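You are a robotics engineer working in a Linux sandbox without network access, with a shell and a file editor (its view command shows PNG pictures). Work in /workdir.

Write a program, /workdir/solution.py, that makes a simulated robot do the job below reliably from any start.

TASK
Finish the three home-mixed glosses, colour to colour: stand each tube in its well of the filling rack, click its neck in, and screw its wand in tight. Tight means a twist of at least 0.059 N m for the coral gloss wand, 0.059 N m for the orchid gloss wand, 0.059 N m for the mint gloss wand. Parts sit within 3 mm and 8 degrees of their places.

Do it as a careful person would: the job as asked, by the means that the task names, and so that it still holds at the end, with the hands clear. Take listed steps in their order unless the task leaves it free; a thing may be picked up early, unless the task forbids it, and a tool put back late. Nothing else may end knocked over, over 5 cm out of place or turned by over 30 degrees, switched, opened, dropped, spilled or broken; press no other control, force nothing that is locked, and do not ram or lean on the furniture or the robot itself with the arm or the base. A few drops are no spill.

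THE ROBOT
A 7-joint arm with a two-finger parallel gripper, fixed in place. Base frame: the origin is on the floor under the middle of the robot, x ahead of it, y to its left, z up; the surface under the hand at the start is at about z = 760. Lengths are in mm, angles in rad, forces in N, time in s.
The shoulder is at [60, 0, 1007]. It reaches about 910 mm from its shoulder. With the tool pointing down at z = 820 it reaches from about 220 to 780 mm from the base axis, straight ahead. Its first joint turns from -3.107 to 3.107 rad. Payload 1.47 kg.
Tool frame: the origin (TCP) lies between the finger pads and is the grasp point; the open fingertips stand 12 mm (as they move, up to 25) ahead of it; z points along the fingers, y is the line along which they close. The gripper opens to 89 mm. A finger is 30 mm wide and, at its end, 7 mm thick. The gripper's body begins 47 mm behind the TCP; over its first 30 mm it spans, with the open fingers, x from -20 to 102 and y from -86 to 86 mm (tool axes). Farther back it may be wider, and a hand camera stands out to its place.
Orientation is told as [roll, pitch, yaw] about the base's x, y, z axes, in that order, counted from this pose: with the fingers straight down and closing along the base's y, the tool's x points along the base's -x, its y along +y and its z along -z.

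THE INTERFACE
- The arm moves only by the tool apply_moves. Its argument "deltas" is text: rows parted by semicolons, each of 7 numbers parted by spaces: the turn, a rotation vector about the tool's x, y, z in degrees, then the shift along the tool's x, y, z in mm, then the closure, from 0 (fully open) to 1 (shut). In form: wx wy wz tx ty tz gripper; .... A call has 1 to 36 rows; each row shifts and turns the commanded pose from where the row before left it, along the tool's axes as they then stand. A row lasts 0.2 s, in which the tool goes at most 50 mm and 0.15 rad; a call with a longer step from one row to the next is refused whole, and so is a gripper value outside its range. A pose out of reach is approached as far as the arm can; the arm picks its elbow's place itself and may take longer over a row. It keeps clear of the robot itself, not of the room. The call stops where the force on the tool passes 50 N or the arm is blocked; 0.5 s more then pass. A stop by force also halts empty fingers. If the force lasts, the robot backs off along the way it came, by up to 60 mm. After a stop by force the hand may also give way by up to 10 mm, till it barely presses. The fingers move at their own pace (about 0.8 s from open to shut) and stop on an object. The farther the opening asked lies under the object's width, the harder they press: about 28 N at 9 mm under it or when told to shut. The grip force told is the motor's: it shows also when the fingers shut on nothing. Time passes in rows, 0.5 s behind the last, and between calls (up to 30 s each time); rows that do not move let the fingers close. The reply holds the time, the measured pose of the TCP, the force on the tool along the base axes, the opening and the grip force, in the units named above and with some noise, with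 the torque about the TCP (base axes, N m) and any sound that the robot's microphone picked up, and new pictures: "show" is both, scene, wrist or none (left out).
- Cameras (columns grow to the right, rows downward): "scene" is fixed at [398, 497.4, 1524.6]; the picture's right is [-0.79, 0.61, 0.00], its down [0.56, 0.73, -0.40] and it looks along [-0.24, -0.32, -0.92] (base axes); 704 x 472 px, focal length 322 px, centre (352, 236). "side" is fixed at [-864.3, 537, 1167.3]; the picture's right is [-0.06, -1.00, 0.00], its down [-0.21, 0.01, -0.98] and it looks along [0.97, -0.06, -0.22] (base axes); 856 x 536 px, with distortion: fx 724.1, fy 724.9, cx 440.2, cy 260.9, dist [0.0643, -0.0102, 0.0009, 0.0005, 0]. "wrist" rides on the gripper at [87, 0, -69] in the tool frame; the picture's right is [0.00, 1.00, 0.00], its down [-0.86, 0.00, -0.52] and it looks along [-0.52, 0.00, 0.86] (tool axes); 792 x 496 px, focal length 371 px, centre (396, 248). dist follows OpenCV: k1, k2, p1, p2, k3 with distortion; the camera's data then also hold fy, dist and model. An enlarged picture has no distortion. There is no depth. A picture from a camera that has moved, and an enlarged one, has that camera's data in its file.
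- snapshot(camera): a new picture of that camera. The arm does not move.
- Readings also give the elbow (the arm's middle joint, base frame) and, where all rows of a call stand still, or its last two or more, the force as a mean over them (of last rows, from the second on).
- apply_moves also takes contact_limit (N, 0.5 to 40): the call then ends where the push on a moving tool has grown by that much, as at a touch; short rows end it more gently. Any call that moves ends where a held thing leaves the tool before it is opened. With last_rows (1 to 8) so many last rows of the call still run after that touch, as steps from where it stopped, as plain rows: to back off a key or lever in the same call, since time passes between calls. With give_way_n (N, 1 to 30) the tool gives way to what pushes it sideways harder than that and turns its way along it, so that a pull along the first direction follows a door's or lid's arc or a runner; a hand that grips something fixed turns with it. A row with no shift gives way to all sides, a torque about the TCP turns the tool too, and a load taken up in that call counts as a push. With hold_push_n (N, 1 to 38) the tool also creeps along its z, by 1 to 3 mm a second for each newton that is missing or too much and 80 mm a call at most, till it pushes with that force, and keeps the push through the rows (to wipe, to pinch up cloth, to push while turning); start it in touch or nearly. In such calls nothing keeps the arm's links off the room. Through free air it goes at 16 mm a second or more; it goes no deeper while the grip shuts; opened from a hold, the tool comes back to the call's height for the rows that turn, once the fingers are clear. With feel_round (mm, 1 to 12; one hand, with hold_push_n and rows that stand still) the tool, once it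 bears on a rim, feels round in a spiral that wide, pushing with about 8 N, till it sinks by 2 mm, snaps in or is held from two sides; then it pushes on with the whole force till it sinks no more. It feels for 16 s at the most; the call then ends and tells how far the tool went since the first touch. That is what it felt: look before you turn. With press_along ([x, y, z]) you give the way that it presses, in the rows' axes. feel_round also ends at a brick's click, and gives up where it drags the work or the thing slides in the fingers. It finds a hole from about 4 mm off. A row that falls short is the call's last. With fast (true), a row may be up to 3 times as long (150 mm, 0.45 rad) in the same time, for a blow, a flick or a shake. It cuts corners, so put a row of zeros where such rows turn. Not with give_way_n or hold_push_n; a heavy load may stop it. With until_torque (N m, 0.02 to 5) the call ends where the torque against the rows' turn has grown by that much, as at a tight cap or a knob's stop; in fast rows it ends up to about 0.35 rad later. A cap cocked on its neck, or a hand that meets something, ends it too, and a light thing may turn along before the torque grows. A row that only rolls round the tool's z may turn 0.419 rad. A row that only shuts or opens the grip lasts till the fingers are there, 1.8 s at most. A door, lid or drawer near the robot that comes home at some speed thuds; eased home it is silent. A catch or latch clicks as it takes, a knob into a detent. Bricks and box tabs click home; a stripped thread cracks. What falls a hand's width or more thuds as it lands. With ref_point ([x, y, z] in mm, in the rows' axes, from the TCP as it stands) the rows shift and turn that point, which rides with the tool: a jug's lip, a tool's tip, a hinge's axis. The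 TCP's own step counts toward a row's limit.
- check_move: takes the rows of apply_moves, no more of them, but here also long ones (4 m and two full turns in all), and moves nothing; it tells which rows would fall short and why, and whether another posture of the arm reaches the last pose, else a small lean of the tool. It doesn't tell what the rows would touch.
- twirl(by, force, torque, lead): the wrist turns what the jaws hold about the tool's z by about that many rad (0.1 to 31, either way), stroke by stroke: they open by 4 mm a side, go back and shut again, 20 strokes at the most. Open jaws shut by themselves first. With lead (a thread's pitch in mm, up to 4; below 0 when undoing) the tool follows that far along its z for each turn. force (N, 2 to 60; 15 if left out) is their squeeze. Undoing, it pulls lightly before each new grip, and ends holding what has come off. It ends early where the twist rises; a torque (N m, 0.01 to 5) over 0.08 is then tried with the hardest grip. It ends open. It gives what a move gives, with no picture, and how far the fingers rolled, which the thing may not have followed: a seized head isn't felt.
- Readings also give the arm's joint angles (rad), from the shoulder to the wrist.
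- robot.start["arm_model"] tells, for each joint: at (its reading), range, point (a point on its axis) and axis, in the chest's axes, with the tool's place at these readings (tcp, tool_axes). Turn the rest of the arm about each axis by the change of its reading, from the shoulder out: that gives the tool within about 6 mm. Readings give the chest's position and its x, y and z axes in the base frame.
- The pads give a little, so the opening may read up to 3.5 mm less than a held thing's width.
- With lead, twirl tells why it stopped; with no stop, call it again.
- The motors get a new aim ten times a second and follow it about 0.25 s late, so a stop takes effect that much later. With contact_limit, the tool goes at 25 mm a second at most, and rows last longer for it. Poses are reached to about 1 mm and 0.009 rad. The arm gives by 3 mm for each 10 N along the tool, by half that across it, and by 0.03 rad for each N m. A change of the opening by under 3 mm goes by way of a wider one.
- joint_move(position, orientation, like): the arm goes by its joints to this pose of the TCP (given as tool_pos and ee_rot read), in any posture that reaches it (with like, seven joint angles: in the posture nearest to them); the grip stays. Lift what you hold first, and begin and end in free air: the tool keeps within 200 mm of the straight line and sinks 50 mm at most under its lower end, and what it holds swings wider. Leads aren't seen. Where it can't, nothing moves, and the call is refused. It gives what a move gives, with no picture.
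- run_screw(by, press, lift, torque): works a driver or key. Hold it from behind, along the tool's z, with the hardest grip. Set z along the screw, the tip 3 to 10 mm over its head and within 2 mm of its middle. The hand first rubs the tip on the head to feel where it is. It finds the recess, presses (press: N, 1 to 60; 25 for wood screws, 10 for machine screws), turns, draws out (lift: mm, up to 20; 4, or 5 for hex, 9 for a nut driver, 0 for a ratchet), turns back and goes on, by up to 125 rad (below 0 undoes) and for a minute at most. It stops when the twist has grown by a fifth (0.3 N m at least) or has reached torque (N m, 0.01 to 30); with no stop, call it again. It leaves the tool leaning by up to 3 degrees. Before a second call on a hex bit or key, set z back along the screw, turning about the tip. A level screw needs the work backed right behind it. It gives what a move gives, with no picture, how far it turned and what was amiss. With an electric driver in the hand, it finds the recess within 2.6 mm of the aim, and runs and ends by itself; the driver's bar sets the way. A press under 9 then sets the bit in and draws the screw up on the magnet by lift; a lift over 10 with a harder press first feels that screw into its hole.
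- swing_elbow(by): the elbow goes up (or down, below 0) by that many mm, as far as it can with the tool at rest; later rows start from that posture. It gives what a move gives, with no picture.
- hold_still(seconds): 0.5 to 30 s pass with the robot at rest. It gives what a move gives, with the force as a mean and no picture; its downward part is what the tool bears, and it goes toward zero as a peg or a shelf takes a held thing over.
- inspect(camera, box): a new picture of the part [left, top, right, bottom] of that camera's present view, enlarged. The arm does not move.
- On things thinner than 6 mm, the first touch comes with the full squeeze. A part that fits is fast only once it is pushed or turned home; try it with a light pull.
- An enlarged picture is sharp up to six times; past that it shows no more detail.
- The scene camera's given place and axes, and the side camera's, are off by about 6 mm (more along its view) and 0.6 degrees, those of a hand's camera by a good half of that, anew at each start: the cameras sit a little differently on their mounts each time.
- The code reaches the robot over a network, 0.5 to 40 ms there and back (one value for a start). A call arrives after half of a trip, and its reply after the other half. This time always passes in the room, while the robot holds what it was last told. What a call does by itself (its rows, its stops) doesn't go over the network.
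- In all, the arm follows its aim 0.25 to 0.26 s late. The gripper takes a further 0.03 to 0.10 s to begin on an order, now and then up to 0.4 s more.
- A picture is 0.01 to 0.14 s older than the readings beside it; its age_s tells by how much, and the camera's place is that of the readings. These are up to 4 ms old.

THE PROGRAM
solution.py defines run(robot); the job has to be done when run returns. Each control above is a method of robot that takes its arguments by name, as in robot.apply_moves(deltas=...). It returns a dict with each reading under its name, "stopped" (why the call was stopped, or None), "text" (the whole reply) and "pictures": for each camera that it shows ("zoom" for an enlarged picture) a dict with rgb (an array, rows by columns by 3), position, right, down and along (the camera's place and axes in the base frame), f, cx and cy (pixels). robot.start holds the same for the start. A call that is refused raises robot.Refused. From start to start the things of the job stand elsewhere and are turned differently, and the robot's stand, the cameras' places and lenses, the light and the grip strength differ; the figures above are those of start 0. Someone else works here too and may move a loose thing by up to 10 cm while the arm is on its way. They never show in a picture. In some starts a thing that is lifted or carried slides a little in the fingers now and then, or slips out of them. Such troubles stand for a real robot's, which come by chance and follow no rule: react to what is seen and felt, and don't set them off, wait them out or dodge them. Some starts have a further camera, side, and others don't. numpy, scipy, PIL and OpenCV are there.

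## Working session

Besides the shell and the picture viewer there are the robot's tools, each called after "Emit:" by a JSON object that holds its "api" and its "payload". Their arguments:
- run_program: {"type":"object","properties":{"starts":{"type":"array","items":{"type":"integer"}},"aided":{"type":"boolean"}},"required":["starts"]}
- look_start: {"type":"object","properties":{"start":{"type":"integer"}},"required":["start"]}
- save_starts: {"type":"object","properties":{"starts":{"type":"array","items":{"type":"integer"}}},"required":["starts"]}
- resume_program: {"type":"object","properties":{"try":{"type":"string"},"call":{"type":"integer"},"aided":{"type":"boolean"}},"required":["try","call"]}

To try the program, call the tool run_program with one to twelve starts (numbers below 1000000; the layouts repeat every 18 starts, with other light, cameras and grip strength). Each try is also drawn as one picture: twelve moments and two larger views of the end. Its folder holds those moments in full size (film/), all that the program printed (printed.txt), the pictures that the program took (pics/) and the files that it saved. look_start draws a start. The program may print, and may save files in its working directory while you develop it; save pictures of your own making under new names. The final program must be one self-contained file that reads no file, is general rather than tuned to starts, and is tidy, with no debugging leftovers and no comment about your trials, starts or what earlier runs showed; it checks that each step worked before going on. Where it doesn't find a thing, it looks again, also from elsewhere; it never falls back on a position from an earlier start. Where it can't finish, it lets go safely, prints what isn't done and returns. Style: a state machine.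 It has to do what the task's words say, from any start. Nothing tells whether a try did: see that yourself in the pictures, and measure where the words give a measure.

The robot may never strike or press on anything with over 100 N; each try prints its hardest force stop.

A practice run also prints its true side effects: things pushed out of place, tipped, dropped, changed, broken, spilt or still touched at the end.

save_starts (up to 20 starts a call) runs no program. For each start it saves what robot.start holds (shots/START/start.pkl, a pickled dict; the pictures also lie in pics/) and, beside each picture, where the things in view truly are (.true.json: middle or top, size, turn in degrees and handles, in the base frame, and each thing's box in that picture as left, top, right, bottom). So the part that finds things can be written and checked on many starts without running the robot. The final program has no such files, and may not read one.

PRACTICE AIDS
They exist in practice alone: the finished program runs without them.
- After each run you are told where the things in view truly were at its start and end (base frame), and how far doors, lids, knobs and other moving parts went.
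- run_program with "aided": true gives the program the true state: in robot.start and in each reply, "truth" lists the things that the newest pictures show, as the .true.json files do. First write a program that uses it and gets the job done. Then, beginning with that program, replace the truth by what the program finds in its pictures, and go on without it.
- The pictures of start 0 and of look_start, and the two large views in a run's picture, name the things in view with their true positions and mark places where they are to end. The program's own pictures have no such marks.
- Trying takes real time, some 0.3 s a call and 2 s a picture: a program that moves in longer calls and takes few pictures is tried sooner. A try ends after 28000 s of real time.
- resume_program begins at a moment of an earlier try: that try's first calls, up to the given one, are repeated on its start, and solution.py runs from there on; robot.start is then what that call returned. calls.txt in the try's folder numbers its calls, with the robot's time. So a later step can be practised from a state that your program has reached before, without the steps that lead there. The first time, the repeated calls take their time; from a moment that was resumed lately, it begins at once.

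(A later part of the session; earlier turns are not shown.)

```bash
cd /workdir/runs; for s in 1 2 8 9 14 6; do echo "== $s"; grep -E "held|LOST|setback|unreach|short|lean|stopped:|rolled" 009_start$s/log.txt | sed 's/   held //; s/ \+/ /g; s/gloss //; s/moved \[0. 0. 0.\]//' | tr '\n' '|' | sed 's/|\(coral\|orchid\|mint\)/\n\1/g' | cut -c1-330; echo; done
```

```text
== 1
coral tube lean 0 |lifted [ 0.7 -0.3 30.8] -45.0 1 op 22.0|over [-0.4 -0.1 30.9] -45.0 1 op 22.0| short by 23.5
orchid tube lean 0 |lifted [ 0.8 0.8 39.3] -45.0 2 op 21.9|over [ 0.7 0.1 39.5] -45.0 2 op 21.9| short by 31.3
mint tube lean 4 |lifted [-3. -0.4 31.2] -45.0 1 op 21.9|over [-3.4 -0.4 31.4] -45.0 1 op 21.9| short by -0.1
coral neck lean 0 |lifted [ 0.3 -0.2 20.4] -45.0 1 op 22.1|over [ 0.6 -0.3 20.2] -45.0 1 op 22.1| short by -0.2
orchid neck lean 0 |lifted [-0. -0. 21.2] -45.0 0 op 21.9|over [-0.2 0.2 20.5] -45.0 0 op 21.9| short by 0.0
mint neck lean 0 |lifted [ 0.3 0.1 22.2] -45.0 0 op 21.9|over [ 0.6 0. 22. ] -45.0 0 op 21.9| short by 1.7
coral wand lean 0 |lifted [-0.8 -0.8 44.6] -57.0 1 op 20.9|over [-0.6 -0.7 44.9] -45.0 1 op 20.9| short by -0.5|['fingers rolled: 12.305', 'strokes: 7', 'stopped: the twist at the wrist rose to the torque asked for'] 238.5 54.705405950546265
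orchid wand lean 0 |lifted [-0.1 -0.1 45.1] -57.0 1 op 20.9|over [ 0. -0.3 45.1] -45.0 0 op 20.9| short by -0.5|['fingers rolled: 12.357', 'strokes: 7', 'stopped: the twist at the wrist rose to the torque asked for'] 322.2 55.47209906578064
mint wand lean 0 |lifted [ 1.5 0.4 45.9] -58.0 0 op 20.8|over [ 1.2 0.4 46.1] -45.0 0 op 20.8| short by 4.5|['fingers rolled: 14.347', 'strokes: 7', 'stopped: the twist at the wrist rose to the torque asked for'] 404.9 101.65179133415222|

== 2
coral tube lean 0 |lifted [ 0.5 -0.4 32.1] -45.0 0 op 21.8|over [ 0.6 0.6 32.4] -45.0 0 op 21.8| short by 0.4
orchid tube lean 0 |lifted [ 1.4 0.1 31.7] -45.0 0 op 21.9|over [ 0.8 -0.3 32.1] -45.0 0 op 21.9| short by 0.2
mint tube lean 0 |lifted [-0.8 -0.1 33. ] -45.0 0 op 21.5|over [-0.6 -0.5 32.9] -45.0 0 op 21.5| short by 24.1
coral neck lean 0 |lifted [ 0. -0.5 20.4] -44.0 0 op 22.0|over [-0.1 0. 20.6] -45.0 0 op 22.0| short by -0.3
orchid neck lean 0 |lifted [ 1.2 0.1 20.6] -45.0 0 op 22.1|over [ 0.9 0.1 20.7] -45.0 0 op 22.1| short by -0.5
mint neck lean 0 |lifted [ 0.2 0.4 22.1] -45.0 0 op 21.8|over [-0.2 -0.1 21.7] -45.0 0 op 21.8| short by 1.3
coral wand lean 0 |lifted [-0.4 0. 45.4] -69.0 0 op 20.8|over [ 0.1 -0.1 44.8] -46.0 0 op 20.8| short by -0.3|['fingers rolled: 11.886', 'strokes: 6', 'stopped: the twist at the wrist rose to the torque asked for'] 231.7 47.25133514404297
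orchid wand lean 0 |lifted [-0.6 0.4 45.3] -69.0 0 op 20.9|over [-0.8 0.3 45.2] -45.0 0 op 20.9| short by 3.9|['fingers rolled: 15.219', 'strokes: 7', 'stopped: the twist at the wrist rose to the torque asked for'] 319.7 56.22937321662903
mint wand lean 0 |lifted [-1. -0.2 44.3] -69.0 0 op 20.5|over [-0.8 0.4 44.2] -45.0 0 op 20.5| short by -1.7|['fingers rolled: 12.182', 'strokes: 6', 'stopped: the twist at the wrist rose to the torque asked for'] 397.6 80.84808325767517|

== 8
coral tube lean 0 |lifted [ 0.4 -0.5 80.6] -51.0 0 op 0.2|carry 36.2 [285.9, 650.5, 874.5] F [0.2, 0.5, -0.5] op 0.2 None stopped in row 1: the held thing left the tool; the commanded pose is |over [ 0.6 -0.5 79.5] -51.0 0 op 0.2|LOST {'name': 'coral tube', 'centre': [286.0, 651.0, 795.0], 'size': [22.0, 22.0, 58.0], 'yaw': -51.
orchid tube lean 0 |lifted [-0.2 0.5 31.4] -51.0 0 op 22.0|over [-0.1 0.1 31.7] -45.0 0 op 22.0| short by -0.6
mint tube lean 8 |lifted [-2.2 0. 32.2] -51.0 0 op 22.0|over [-2.7 0.4 33.1] -45.0 0 op 22.0| short by 0.6
coral neck lean 0 |lifted [ 1.3 0.6 19.2] -51.0 0 op 22.0|over [ 0.8 -0.2 19.1] -45.0 0 op 22.0| short by -6.3
orchid neck lean 0 |lifted [-2. -0.1 18.6] -51.0 1 op 22.1|over [-1.7 -0.3 19.5] -45.0 1 op 22.1| short by -1.4
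mint neck lean 0 |lifted [ 1.5 -0.5 20.1] -50.0 0 op 22.0|over [ 1.4 0.1 18.3] -45.0 0 op 22.0| short by 3.5
coral wand lean 0 |lifted [ 0.8 0.1 44.4] -29.0 0 op 21.2|over [ 1. 0.1 44.9] -45.0 0 op 21.2| short by 10.5|['fingers rolled: 2.793', 'strokes: 2', 'stopped: the grip shut on nothing'] 196.6 15.413300037384033
orchid wand lean 4 |lifted [-2.2 -0.3 45.4] -29.0 1 op 20.9|over [-3.1 -0.2 44.7] -45.0 0 op 20.9| short by 3.6|['fingers rolled: 14.504', 'strokes: 7', 'stopped: the twist at the wrist rose to the torque asked for'] 284.6 65.3504798412323
mint wand lean 0 |lifted [ 0. 0.3 45.1] -29.0 0 op 20.8|over [ 0.5 0.4 45.4] -45.0 0 op 20.8| short by -0.5|['fingers rolled: 12.584', 'strokes: 7', 'stopped: the twist at the wrist rose to the torque asked for'] 368.4 80.32807040214539|

== 9
coral tube lean 0 |lifted [-0.2 -0.3 32.3] -63.0 0 op 22.1|over [ 0.2 0.4 31.9] -45.0 1 op 22.1| short by 0.1
orchid tube lean 0 |lifted [ 0.1 0.5 32.2] -63.0 0 op 22.0|over [ 0.5 -0.1 32.2] -45.0 0 op 22.0| short by 0.2
mint tube lean 0 |lifted [ 0.6 -0.1 31.1] -63.0 0 op 21.9|carry 84.5 [276.4, 478.9, 904.1] F [1.7, -0.4, -0.1] op 0.0 None stopped in row 3: the held thing left the tool; the commanded pose is |over [-16. -81.5 122.9] 117.0 110 op 0.0|LOST {'name': 'mint tube', 'centre': [224.0, 543.0, 781.0], 'size': [22.0, 22.0, 58.0], 'yaw': 
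coral neck lean 0 |lifted [ 0.5 -0.2 20.2] -63.0 0 op 22.1|over [ 0.5 -0.4 20.3] -45.0 0 op 22.1| short by -0.2
orchid neck lean 0 |lifted [ 0.7 0.3 20.8] -63.0 0 op 22.2|over [ 0.7 0.4 20.7] -45.0 1 op 22.2| short by 4.8
mint neck lean 0 |lifted [ 1.2 0.5 21.4] -64.0 0 op 21.9|over [ 1.4 0.3 20.8] -45.0 0 op 21.9| short by -6.1
coral wand lean 0 |lifted [-0.2 0.4 44.9] -18.0 0 op 20.9|over [-0.1 -0.1 45.1] -45.0 0 op 20.9| short by -0.9|['fingers rolled: 12.113', 'strokes: 7', 'stopped: the twist at the wrist rose to the torque asked for'] 228.1 52.74543118476868
orchid wand lean 0 |lifted [ 0.6 -0.3 44.2] -18.0 0 op 20.8|over [ 1.3 0.2 44.3] -45.0 0 op 20.8| short by -1.5|['fingers rolled: 12.409', 'strokes: 7', 'stopped: the twist at the wrist rose to the torque asked for'] 310.2 60.30743861198425
mint wand lean 0 |lifted [-0.9 -0.2 44.3] -18.0 1 op 20.7|over [-0.6 -0.2 44.7] -45.0 0 op 20.7| short by 15.3|['fingers rolled: 6.109', 'strokes: 3', 'stopped: the grip shut on nothing'] 366.0 50.34712743759155|

== 14
coral tube lean 4 |lifted [-2.1 0.1 30.1] -38.0 0 op 22.1|over [-1.9 0.4 30.6] -45.0 0 op 22.1| short by -1.3
orchid tube lean 0 |lifted [ 0.4 0.2 31.9] -38.0 0 op 22.0|over [ 0.4 0.2 31.5] -45.0 0 op 22.0| short by -0.6
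mint tube lean 8 |lifted [-4.1 0.1 32.4] -38.0 1 op 21.7|over [-3.2 0.2 32.4] -45.0 1 op 21.7| short by 0.8
coral neck lean 0 |lifted [-1. -0.2 21.6] -38.0 1 op 21.9|over [-0.5 0.1 20.7] -45.0 0 op 21.9| short by 0.4
orchid neck lean 0 |lifted [-1.5 0.4 19.8] -37.0 0 op 21.8|over [-0.9 0.4 19.9] -45.0 0 op 21.8| short by -0.8
mint neck lean 0 |lifted [-1. 0.1 20.1] -38.0 0 op 22.1|over [-0.3 -0. 19.7] -45.0 0 op 22.1| short by -1.1
coral wand lean 0 |lifted [-0.2 0.4 43.6] -44.0 0 op 20.8|over [-0.6 -0.4 43.4] -45.0 0 op 20.8| short by -2.3|['fingers rolled: 12.584', 'strokes: 7', 'stopped: the twist at the wrist rose to the torque asked for'] 243.4 55.65153956413269
orchid wand lean 0 |lifted [-0.3 -0.1 43.7] -44.0 1 op 20.5|over [ 0.2 -0.2 44.1] -45.0 0 op 20.5| short by -1.6|['fingers rolled: 12.584', 'strokes: 7', 'stopped: the twist at the wrist rose to the torque asked for'] 325.0 49.752864837646484|unreach top_wand_mint0
mint wand lean 0 |lifted [ 0.2 -0.6 44.4] -177.0 0 op 20.7|over [ 0.1 -0. 44.1] -46.0 0 op 20.7| short by -1.1|['fingers rolled: 12.462', 'strokes: 7', 'stopped: the twist at the wrist rose to the torque asked for'] 408.6 96.20253300666809|

== 6
coral tube lean 0 |lifted [-0.3 0.1 31.5] -74.0 0 op 22.4|over [ 0.2 0.2 32.2] -45.0 0 op 22.4| short by -0.1
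orchid tube lean 0 |lifted [ 1. 0.5 31.5] -74.0 0 op 21.8|over [ 0.8 0.2 31. ] -45.0 0 op 21.8| short by 23.4
mint tube lean 0 |lifted [-0.6 0.4 32.3] -74.0 0 op 22.2|over [-0.3 -0.1 33.1] -45.0 0 op 22.2| short by 1.9
coral neck lean 0 |lifted [-0. -0.2 19.3] -74.0 1 op 22.0|over [ 0.1 -0.4 19.4] -45.0 0 op 22.0| short by -1.4
orchid neck lean 0 |lifted [-0.1 0. 19.3] -74.0 1 op 22.1|over [-0.7 -0.5 19.2] -45.0 0 op 22.1| short by -1.4
mint neck lean 0 |lifted [ 0.1 0.5 20.3] -74.0 1 op 22.0|over [-0.4 -0. 20.9] -45.0 1 op 22.0| short by -0.5
coral wand lean 0 |lifted [-0.2 0.2 44.5] -49.0 0 op 20.8|over [ 0.3 0.4 45.1] -45.0 1 op 20.8| short by -0.7|['fingers rolled: 12.113', 'strokes: 7', 'stopped: the twist at the wrist rose to the torque asked for'] 240.4 49.54014754295349
orchid wand lean 0 |lifted [ 0.4 -0.2 45.3] -49.0 0 op 20.7|over [-0.1 -0.6 44.8] -45.0 0 op 20.7| short by -0.7|['fingers rolled: 12.409', 'strokes: 7', 'stopped: the twist at the wrist rose to the torque asked for'] 323.3 53.99609160423279|unreach top_wand_mint0
mint wand lean 0 |lifted [-1.3 0.1 44.9] 69.0 0 op 20.9|over [-0.8 0.1 46.9] -45.0 0 op 20.9| short by 1.1|['fingers rolled: 12.287', 'strokes: 7', 'stopped: the twist at the wrist rose to the torque asked for'] 405.2 87.8130419254303|
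```

```bash
cd /workdir; cat > mp.py <<'E'
import sys,pickle,glob,numpy as np,cv2
out=sys.argv[1]; cols=int(sys.argv[2]); W=int(sys.argv[3]); crop=float(sys.argv[4]); fs=[f for p in sys.argv[5:] for f in sorted(glob.glob(p))]
ims=[]
for f in fs:
    im=pickle.load(open(f,'rb'))['pic']['rgb']; w=im.shape[1]; c=int(w*(1-crop)/2); im=im[:,c:w-c]
    im=cv2.resize(im,(W,int(im.shape[0]*W/im.shape[1])),interpolation=cv2.INTER_AREA)
    cv2.putText(im,f.split('start')[-1][:-4],(2,11),0,.38,(255,255,0),1); ims.append(im)
H=max(i.shape[0] for i in ims); M=np.zeros((H*((len(ims)+cols-1)//cols),W*cols,3),'u1')
for i,im in enumerate(ims): M[i//cols*H:i//cols*H+im.shape[0],i%cols*W:i%cols*W+W]=im
cv2.imwrite(out,M[...,::-1])
E
python3 mp.py m.png 6 260 0.45 'runs/009_start[12]/*held_tube*' 'runs/009_start[69]/*over_tube*' 'runs/009_start14/*over_tube*' 'runs/009_start8/*over_neck*'; python3 mp.py m2.png 2 700 1 'runs/009_start9/*top_neck_coral0.pkl' 'runs/009_start14/*hover_tube_mint*' 'runs/009_start6/*survey*'
```

```text
(no output)
```

View /workdir/m.png

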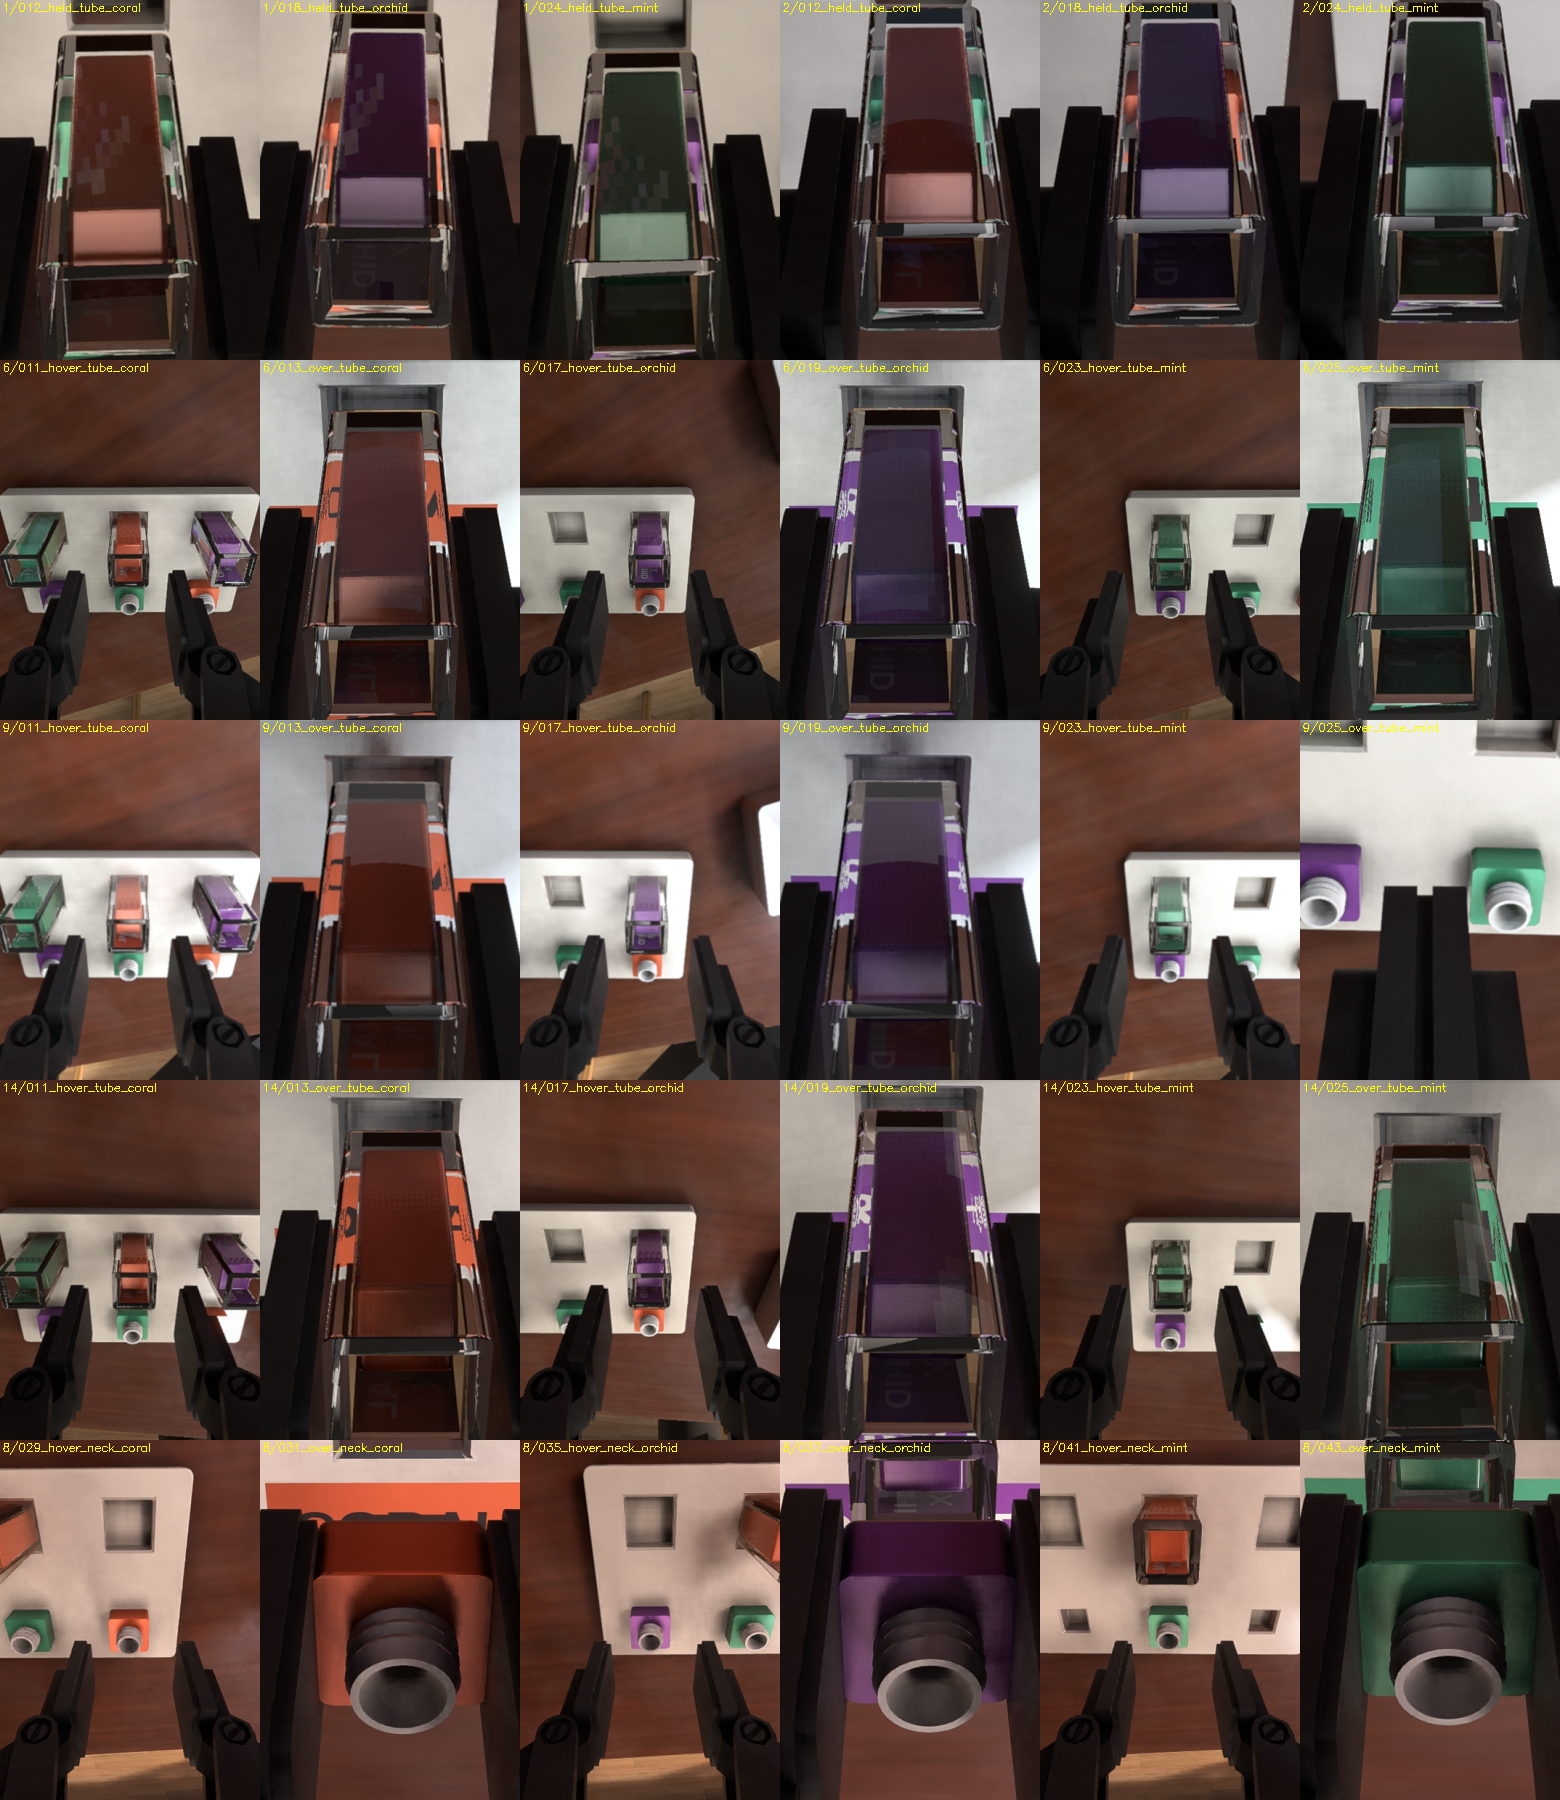

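View /workdir/m2.png

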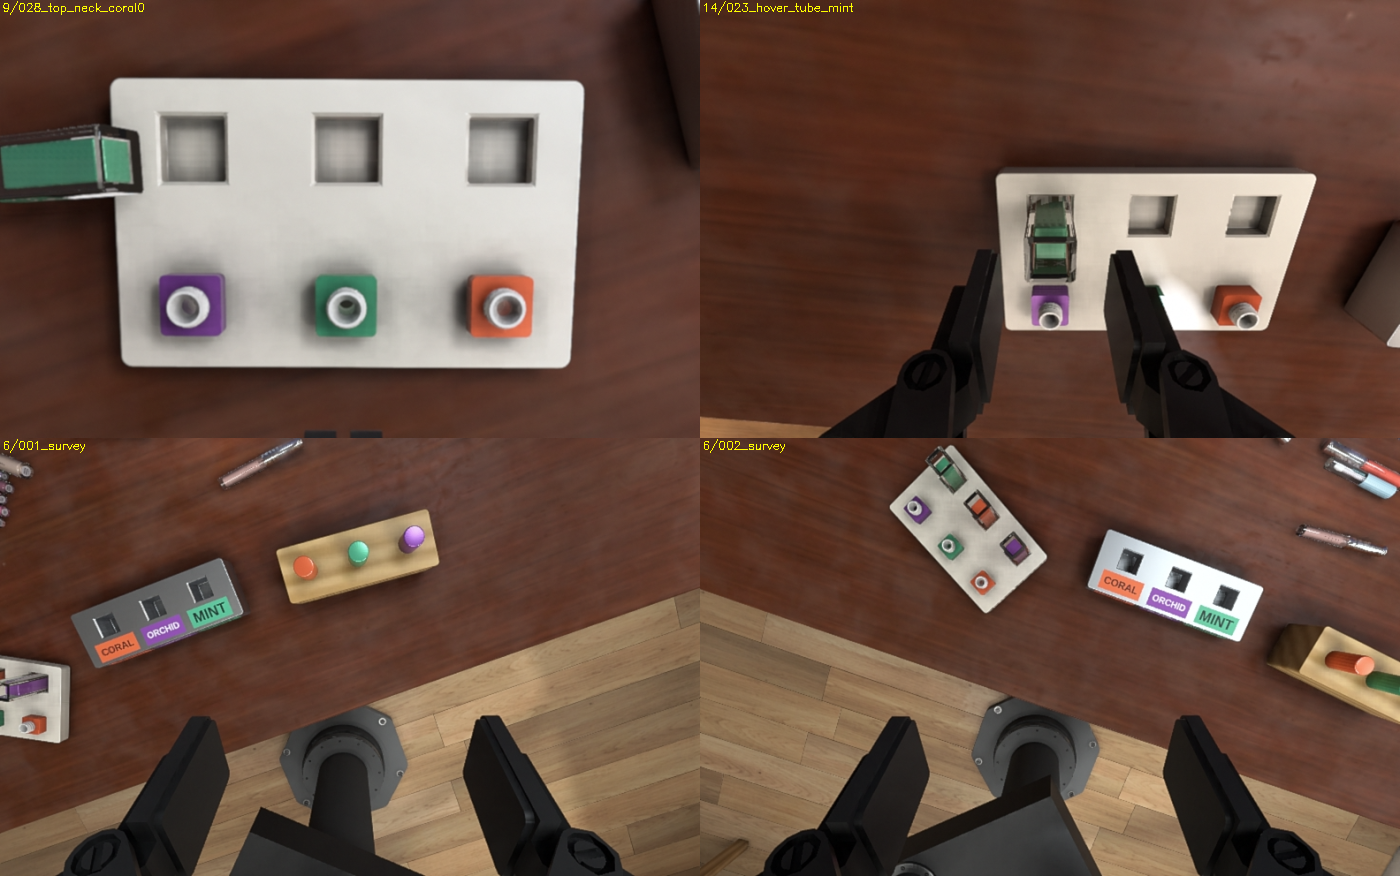

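```bash
cd /workdir; ls; ls dev runs; cat dev/p_head.py dev/p_arm.py
```

```text
dev
m.png
m2.png
m_scene0.png
m_scene1.png
m_wrist0.png
m_wrist1.png
mont.py
mp.py
pics
runs
shots
solution.py
start0
summ.py
dev:
cal0.npy
e1.py
e2.py
e3.py
e4.py
e5.py
e6.py
e7.py
lib0.py
p_arm.py
p_head.py
t1.py
t2.py
t3.py
t4.py

runs:
002_start0
003_start0
004_start0
005_start0
006_start0
007_start0
008_start0
009_start1
009_start14
009_start2
009_start6
009_start8
009_start9
"""Finish three lip glosses: tube into its well, neck clicked in, wand screwed tight.

Lengths are in mm, angles in rad, forces in N. Places are in the base frame unless noted.
"""
import itertools
from dataclasses import dataclass, field

import cv2
import numpy as np
from scipy.optimize import least_squares
from scipy.spatial.transform import Rotation

UP = np.array([0.0, 0.0, 1.0])
DEG = np.pi / 180

# The hand.
TOOL_DOWN = np.diag([-1.0, 1.0, -1.0])
CAMERA_PLACE = np.array([86.6, 0.0, -69.4])
CAMERA_AXES = np.array([[0.0, 1.0, 0.0], [-0.856, 0.0, -0.517], [-0.517, 0.0, 0.856]]).T
FINGER_REACH = 25.0
FULL_OPENING = 89.0


def turn(axis, angle):
    return Rotation.from_euler(axis, angle).as_matrix()


def tool_axes(yaw, lean=0.0):
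    """Fingers down, turned by yaw, then leant about the closing line, towards the camera's side."""
    return turn("z", yaw) @ TOOL_DOWN @ turn("y", lean)


def wrap(angle, period=2 * np.pi):
    return (angle + period / 2) % period - period / 2


def at_height(point, z):
    return np.array([point[0], point[1], z], float)


class Setback(Exception):
    """A step did not work out; the state machine looks again and retries."""


class Arm:
    """Moves the tool between poses (place, yaw, lean) and tracks the commanded pose."""

    SHOULDER = np.array([60.0, 0.0, 1007.0])
    WRIST_BACK, WRIST_OFFSET, LONGEST_STRETCH = 247.0, 76.0, 630.0

    def __init__(self, robot):
        self.robot = robot
        self.reading = robot.start
        self.closure = 0.0
        self.adopt_measured_pose()

    @property
    def measured_place(self):
        return np.array(self.reading["tool_pos"], float)

    @property
    def measured_axes(self):
        return turn("xyz", self.reading["ee_rot"]) @ TOOL_DOWN

    def adopt_measured_pose(self):
        self.place, self.axes = self.measured_place, self.measured_axes
        joints = self.reading["joint angles"]
        winding = joints[0] + joints[2] * np.cos(joints[1]) - joints[6] - np.pi
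        self.yaw = winding + wrap(np.arctan2(-self.axes[0, 1], self.axes[1, 1]) - winding)
        self.lean = np.arctan2(self.axes[2, 0], -self.axes[2, 2])

    def bearing(self, point):
        return np.arctan2(point[1] - self.SHOULDER[1], point[0] - self.SHOULDER[0])

    def easy_yaw(self, point, yaw=None, period=2 * np.pi):
        """The yaw (or its equivalent) that keeps the last joint nearest to its middle."""
        middle = self.bearing(point) - np.pi
        return middle if yaw is None else middle + wrap(yaw - middle, period)

    def reaches(self, place, yaw, lean=0.0):
        along = tool_axes(yaw, lean)[:, 2]
        wrist = place - self.WRIST_BACK * along - self.SHOULDER
        axial = wrist @ along
        radial = np.linalg.norm(wrist - axial * along) - self.WRIST_OFFSET
        return 200 < np.hypot(axial, radial) < self.LONGEST_STRETCH

    def send(self, rows, **options):
        """Runs the rows; True if all of them ran."""
        for first in range(0, len(rows), 36):
            text = "; ".join(" ".join(f"{v:.4f}" for v in row) for row in rows[first:first + 36])
            self.reading = self.robot.apply_moves(deltas=text, **options)
            if self.reading["stopped"] or "out of reach" in self.reading["text"]:
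                return False
        return True

    def still_rows(self, count):
        return [[0.0] * 6 + [self.closure]] * count

    def move(self, place, yaw=None, lean=None, step=40.0, settle=1, **options):
        """A straight move; True if it went all the way."""
        place = np.array(place, float)
        yaw = self.yaw if yaw is None else yaw
        lean = self.lean if lean is None else lean
        swing = np.hypot(yaw - self.yaw, lean - self.lean)
        count = int(max(np.linalg.norm(place - self.place) / step, swing / 0.12)) + 1
        shift, rows, axes = (place - self.place) / count, [], self.axes
        for share in np.arange(1, count + 1) / count:
            after = tool_axes(self.yaw + share * (yaw - self.yaw), self.lean + share * (lean - self.lean))
            spin = Rotation.from_matrix(axes.T @ after).as_rotvec(degrees=True)
            spin *= min(1.0, 8.5 / (np.linalg.norm(spin) + 1e-9))
            rows.append([*spin, *(axes.T @ shift), self.closure])
            axes = axes @ Rotation.from_rotvec(spin, degrees=True).as_matrix()
        guarded = "contact_limit" in options
        if self.send(rows + self.still_rows(0 if guarded else settle), **options):
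            self.place, self.axes, self.yaw, self.lean = place, axes, yaw, lean
            if settle and np.linalg.norm(self.reading["ft_force"]) < 2:
                self.blend_in_measured_pose()
            return True
        if guarded and swing < DEG and "changed by as much" in str(self.reading["stopped"]):
            line = shift / np.linalg.norm(shift)
            self.place = self.place + line * ((self.measured_place - self.place) @ line)
        else:
            self.adopt_measured_pose()
        return False

    def blend_in_measured_pose(self, share=0.35):
        self.place = self.place + share * (self.measured_place - self.place)
        error = Rotation.from_matrix(self.axes.T @ self.measured_axes).as_rotvec()
        self.axes = self.axes @ Rotation.from_rotvec(share * error).as_matrix()

    def go(self, place, yaw=None, lean=None, **options):
        """A move through free air, which has to arrive."""
        if not self.move(place, yaw, lean, **options):
            raise Setback(f"the move stopped short ({self.reading['stopped'] or 'out of reach'})")

    def set_opening(self, width):
        self.closure = float(np.clip(1 - width / FULL_OPENING, 0, 1))
        self.send(self.still_rows(1))
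        return self.reading["opening"]
```

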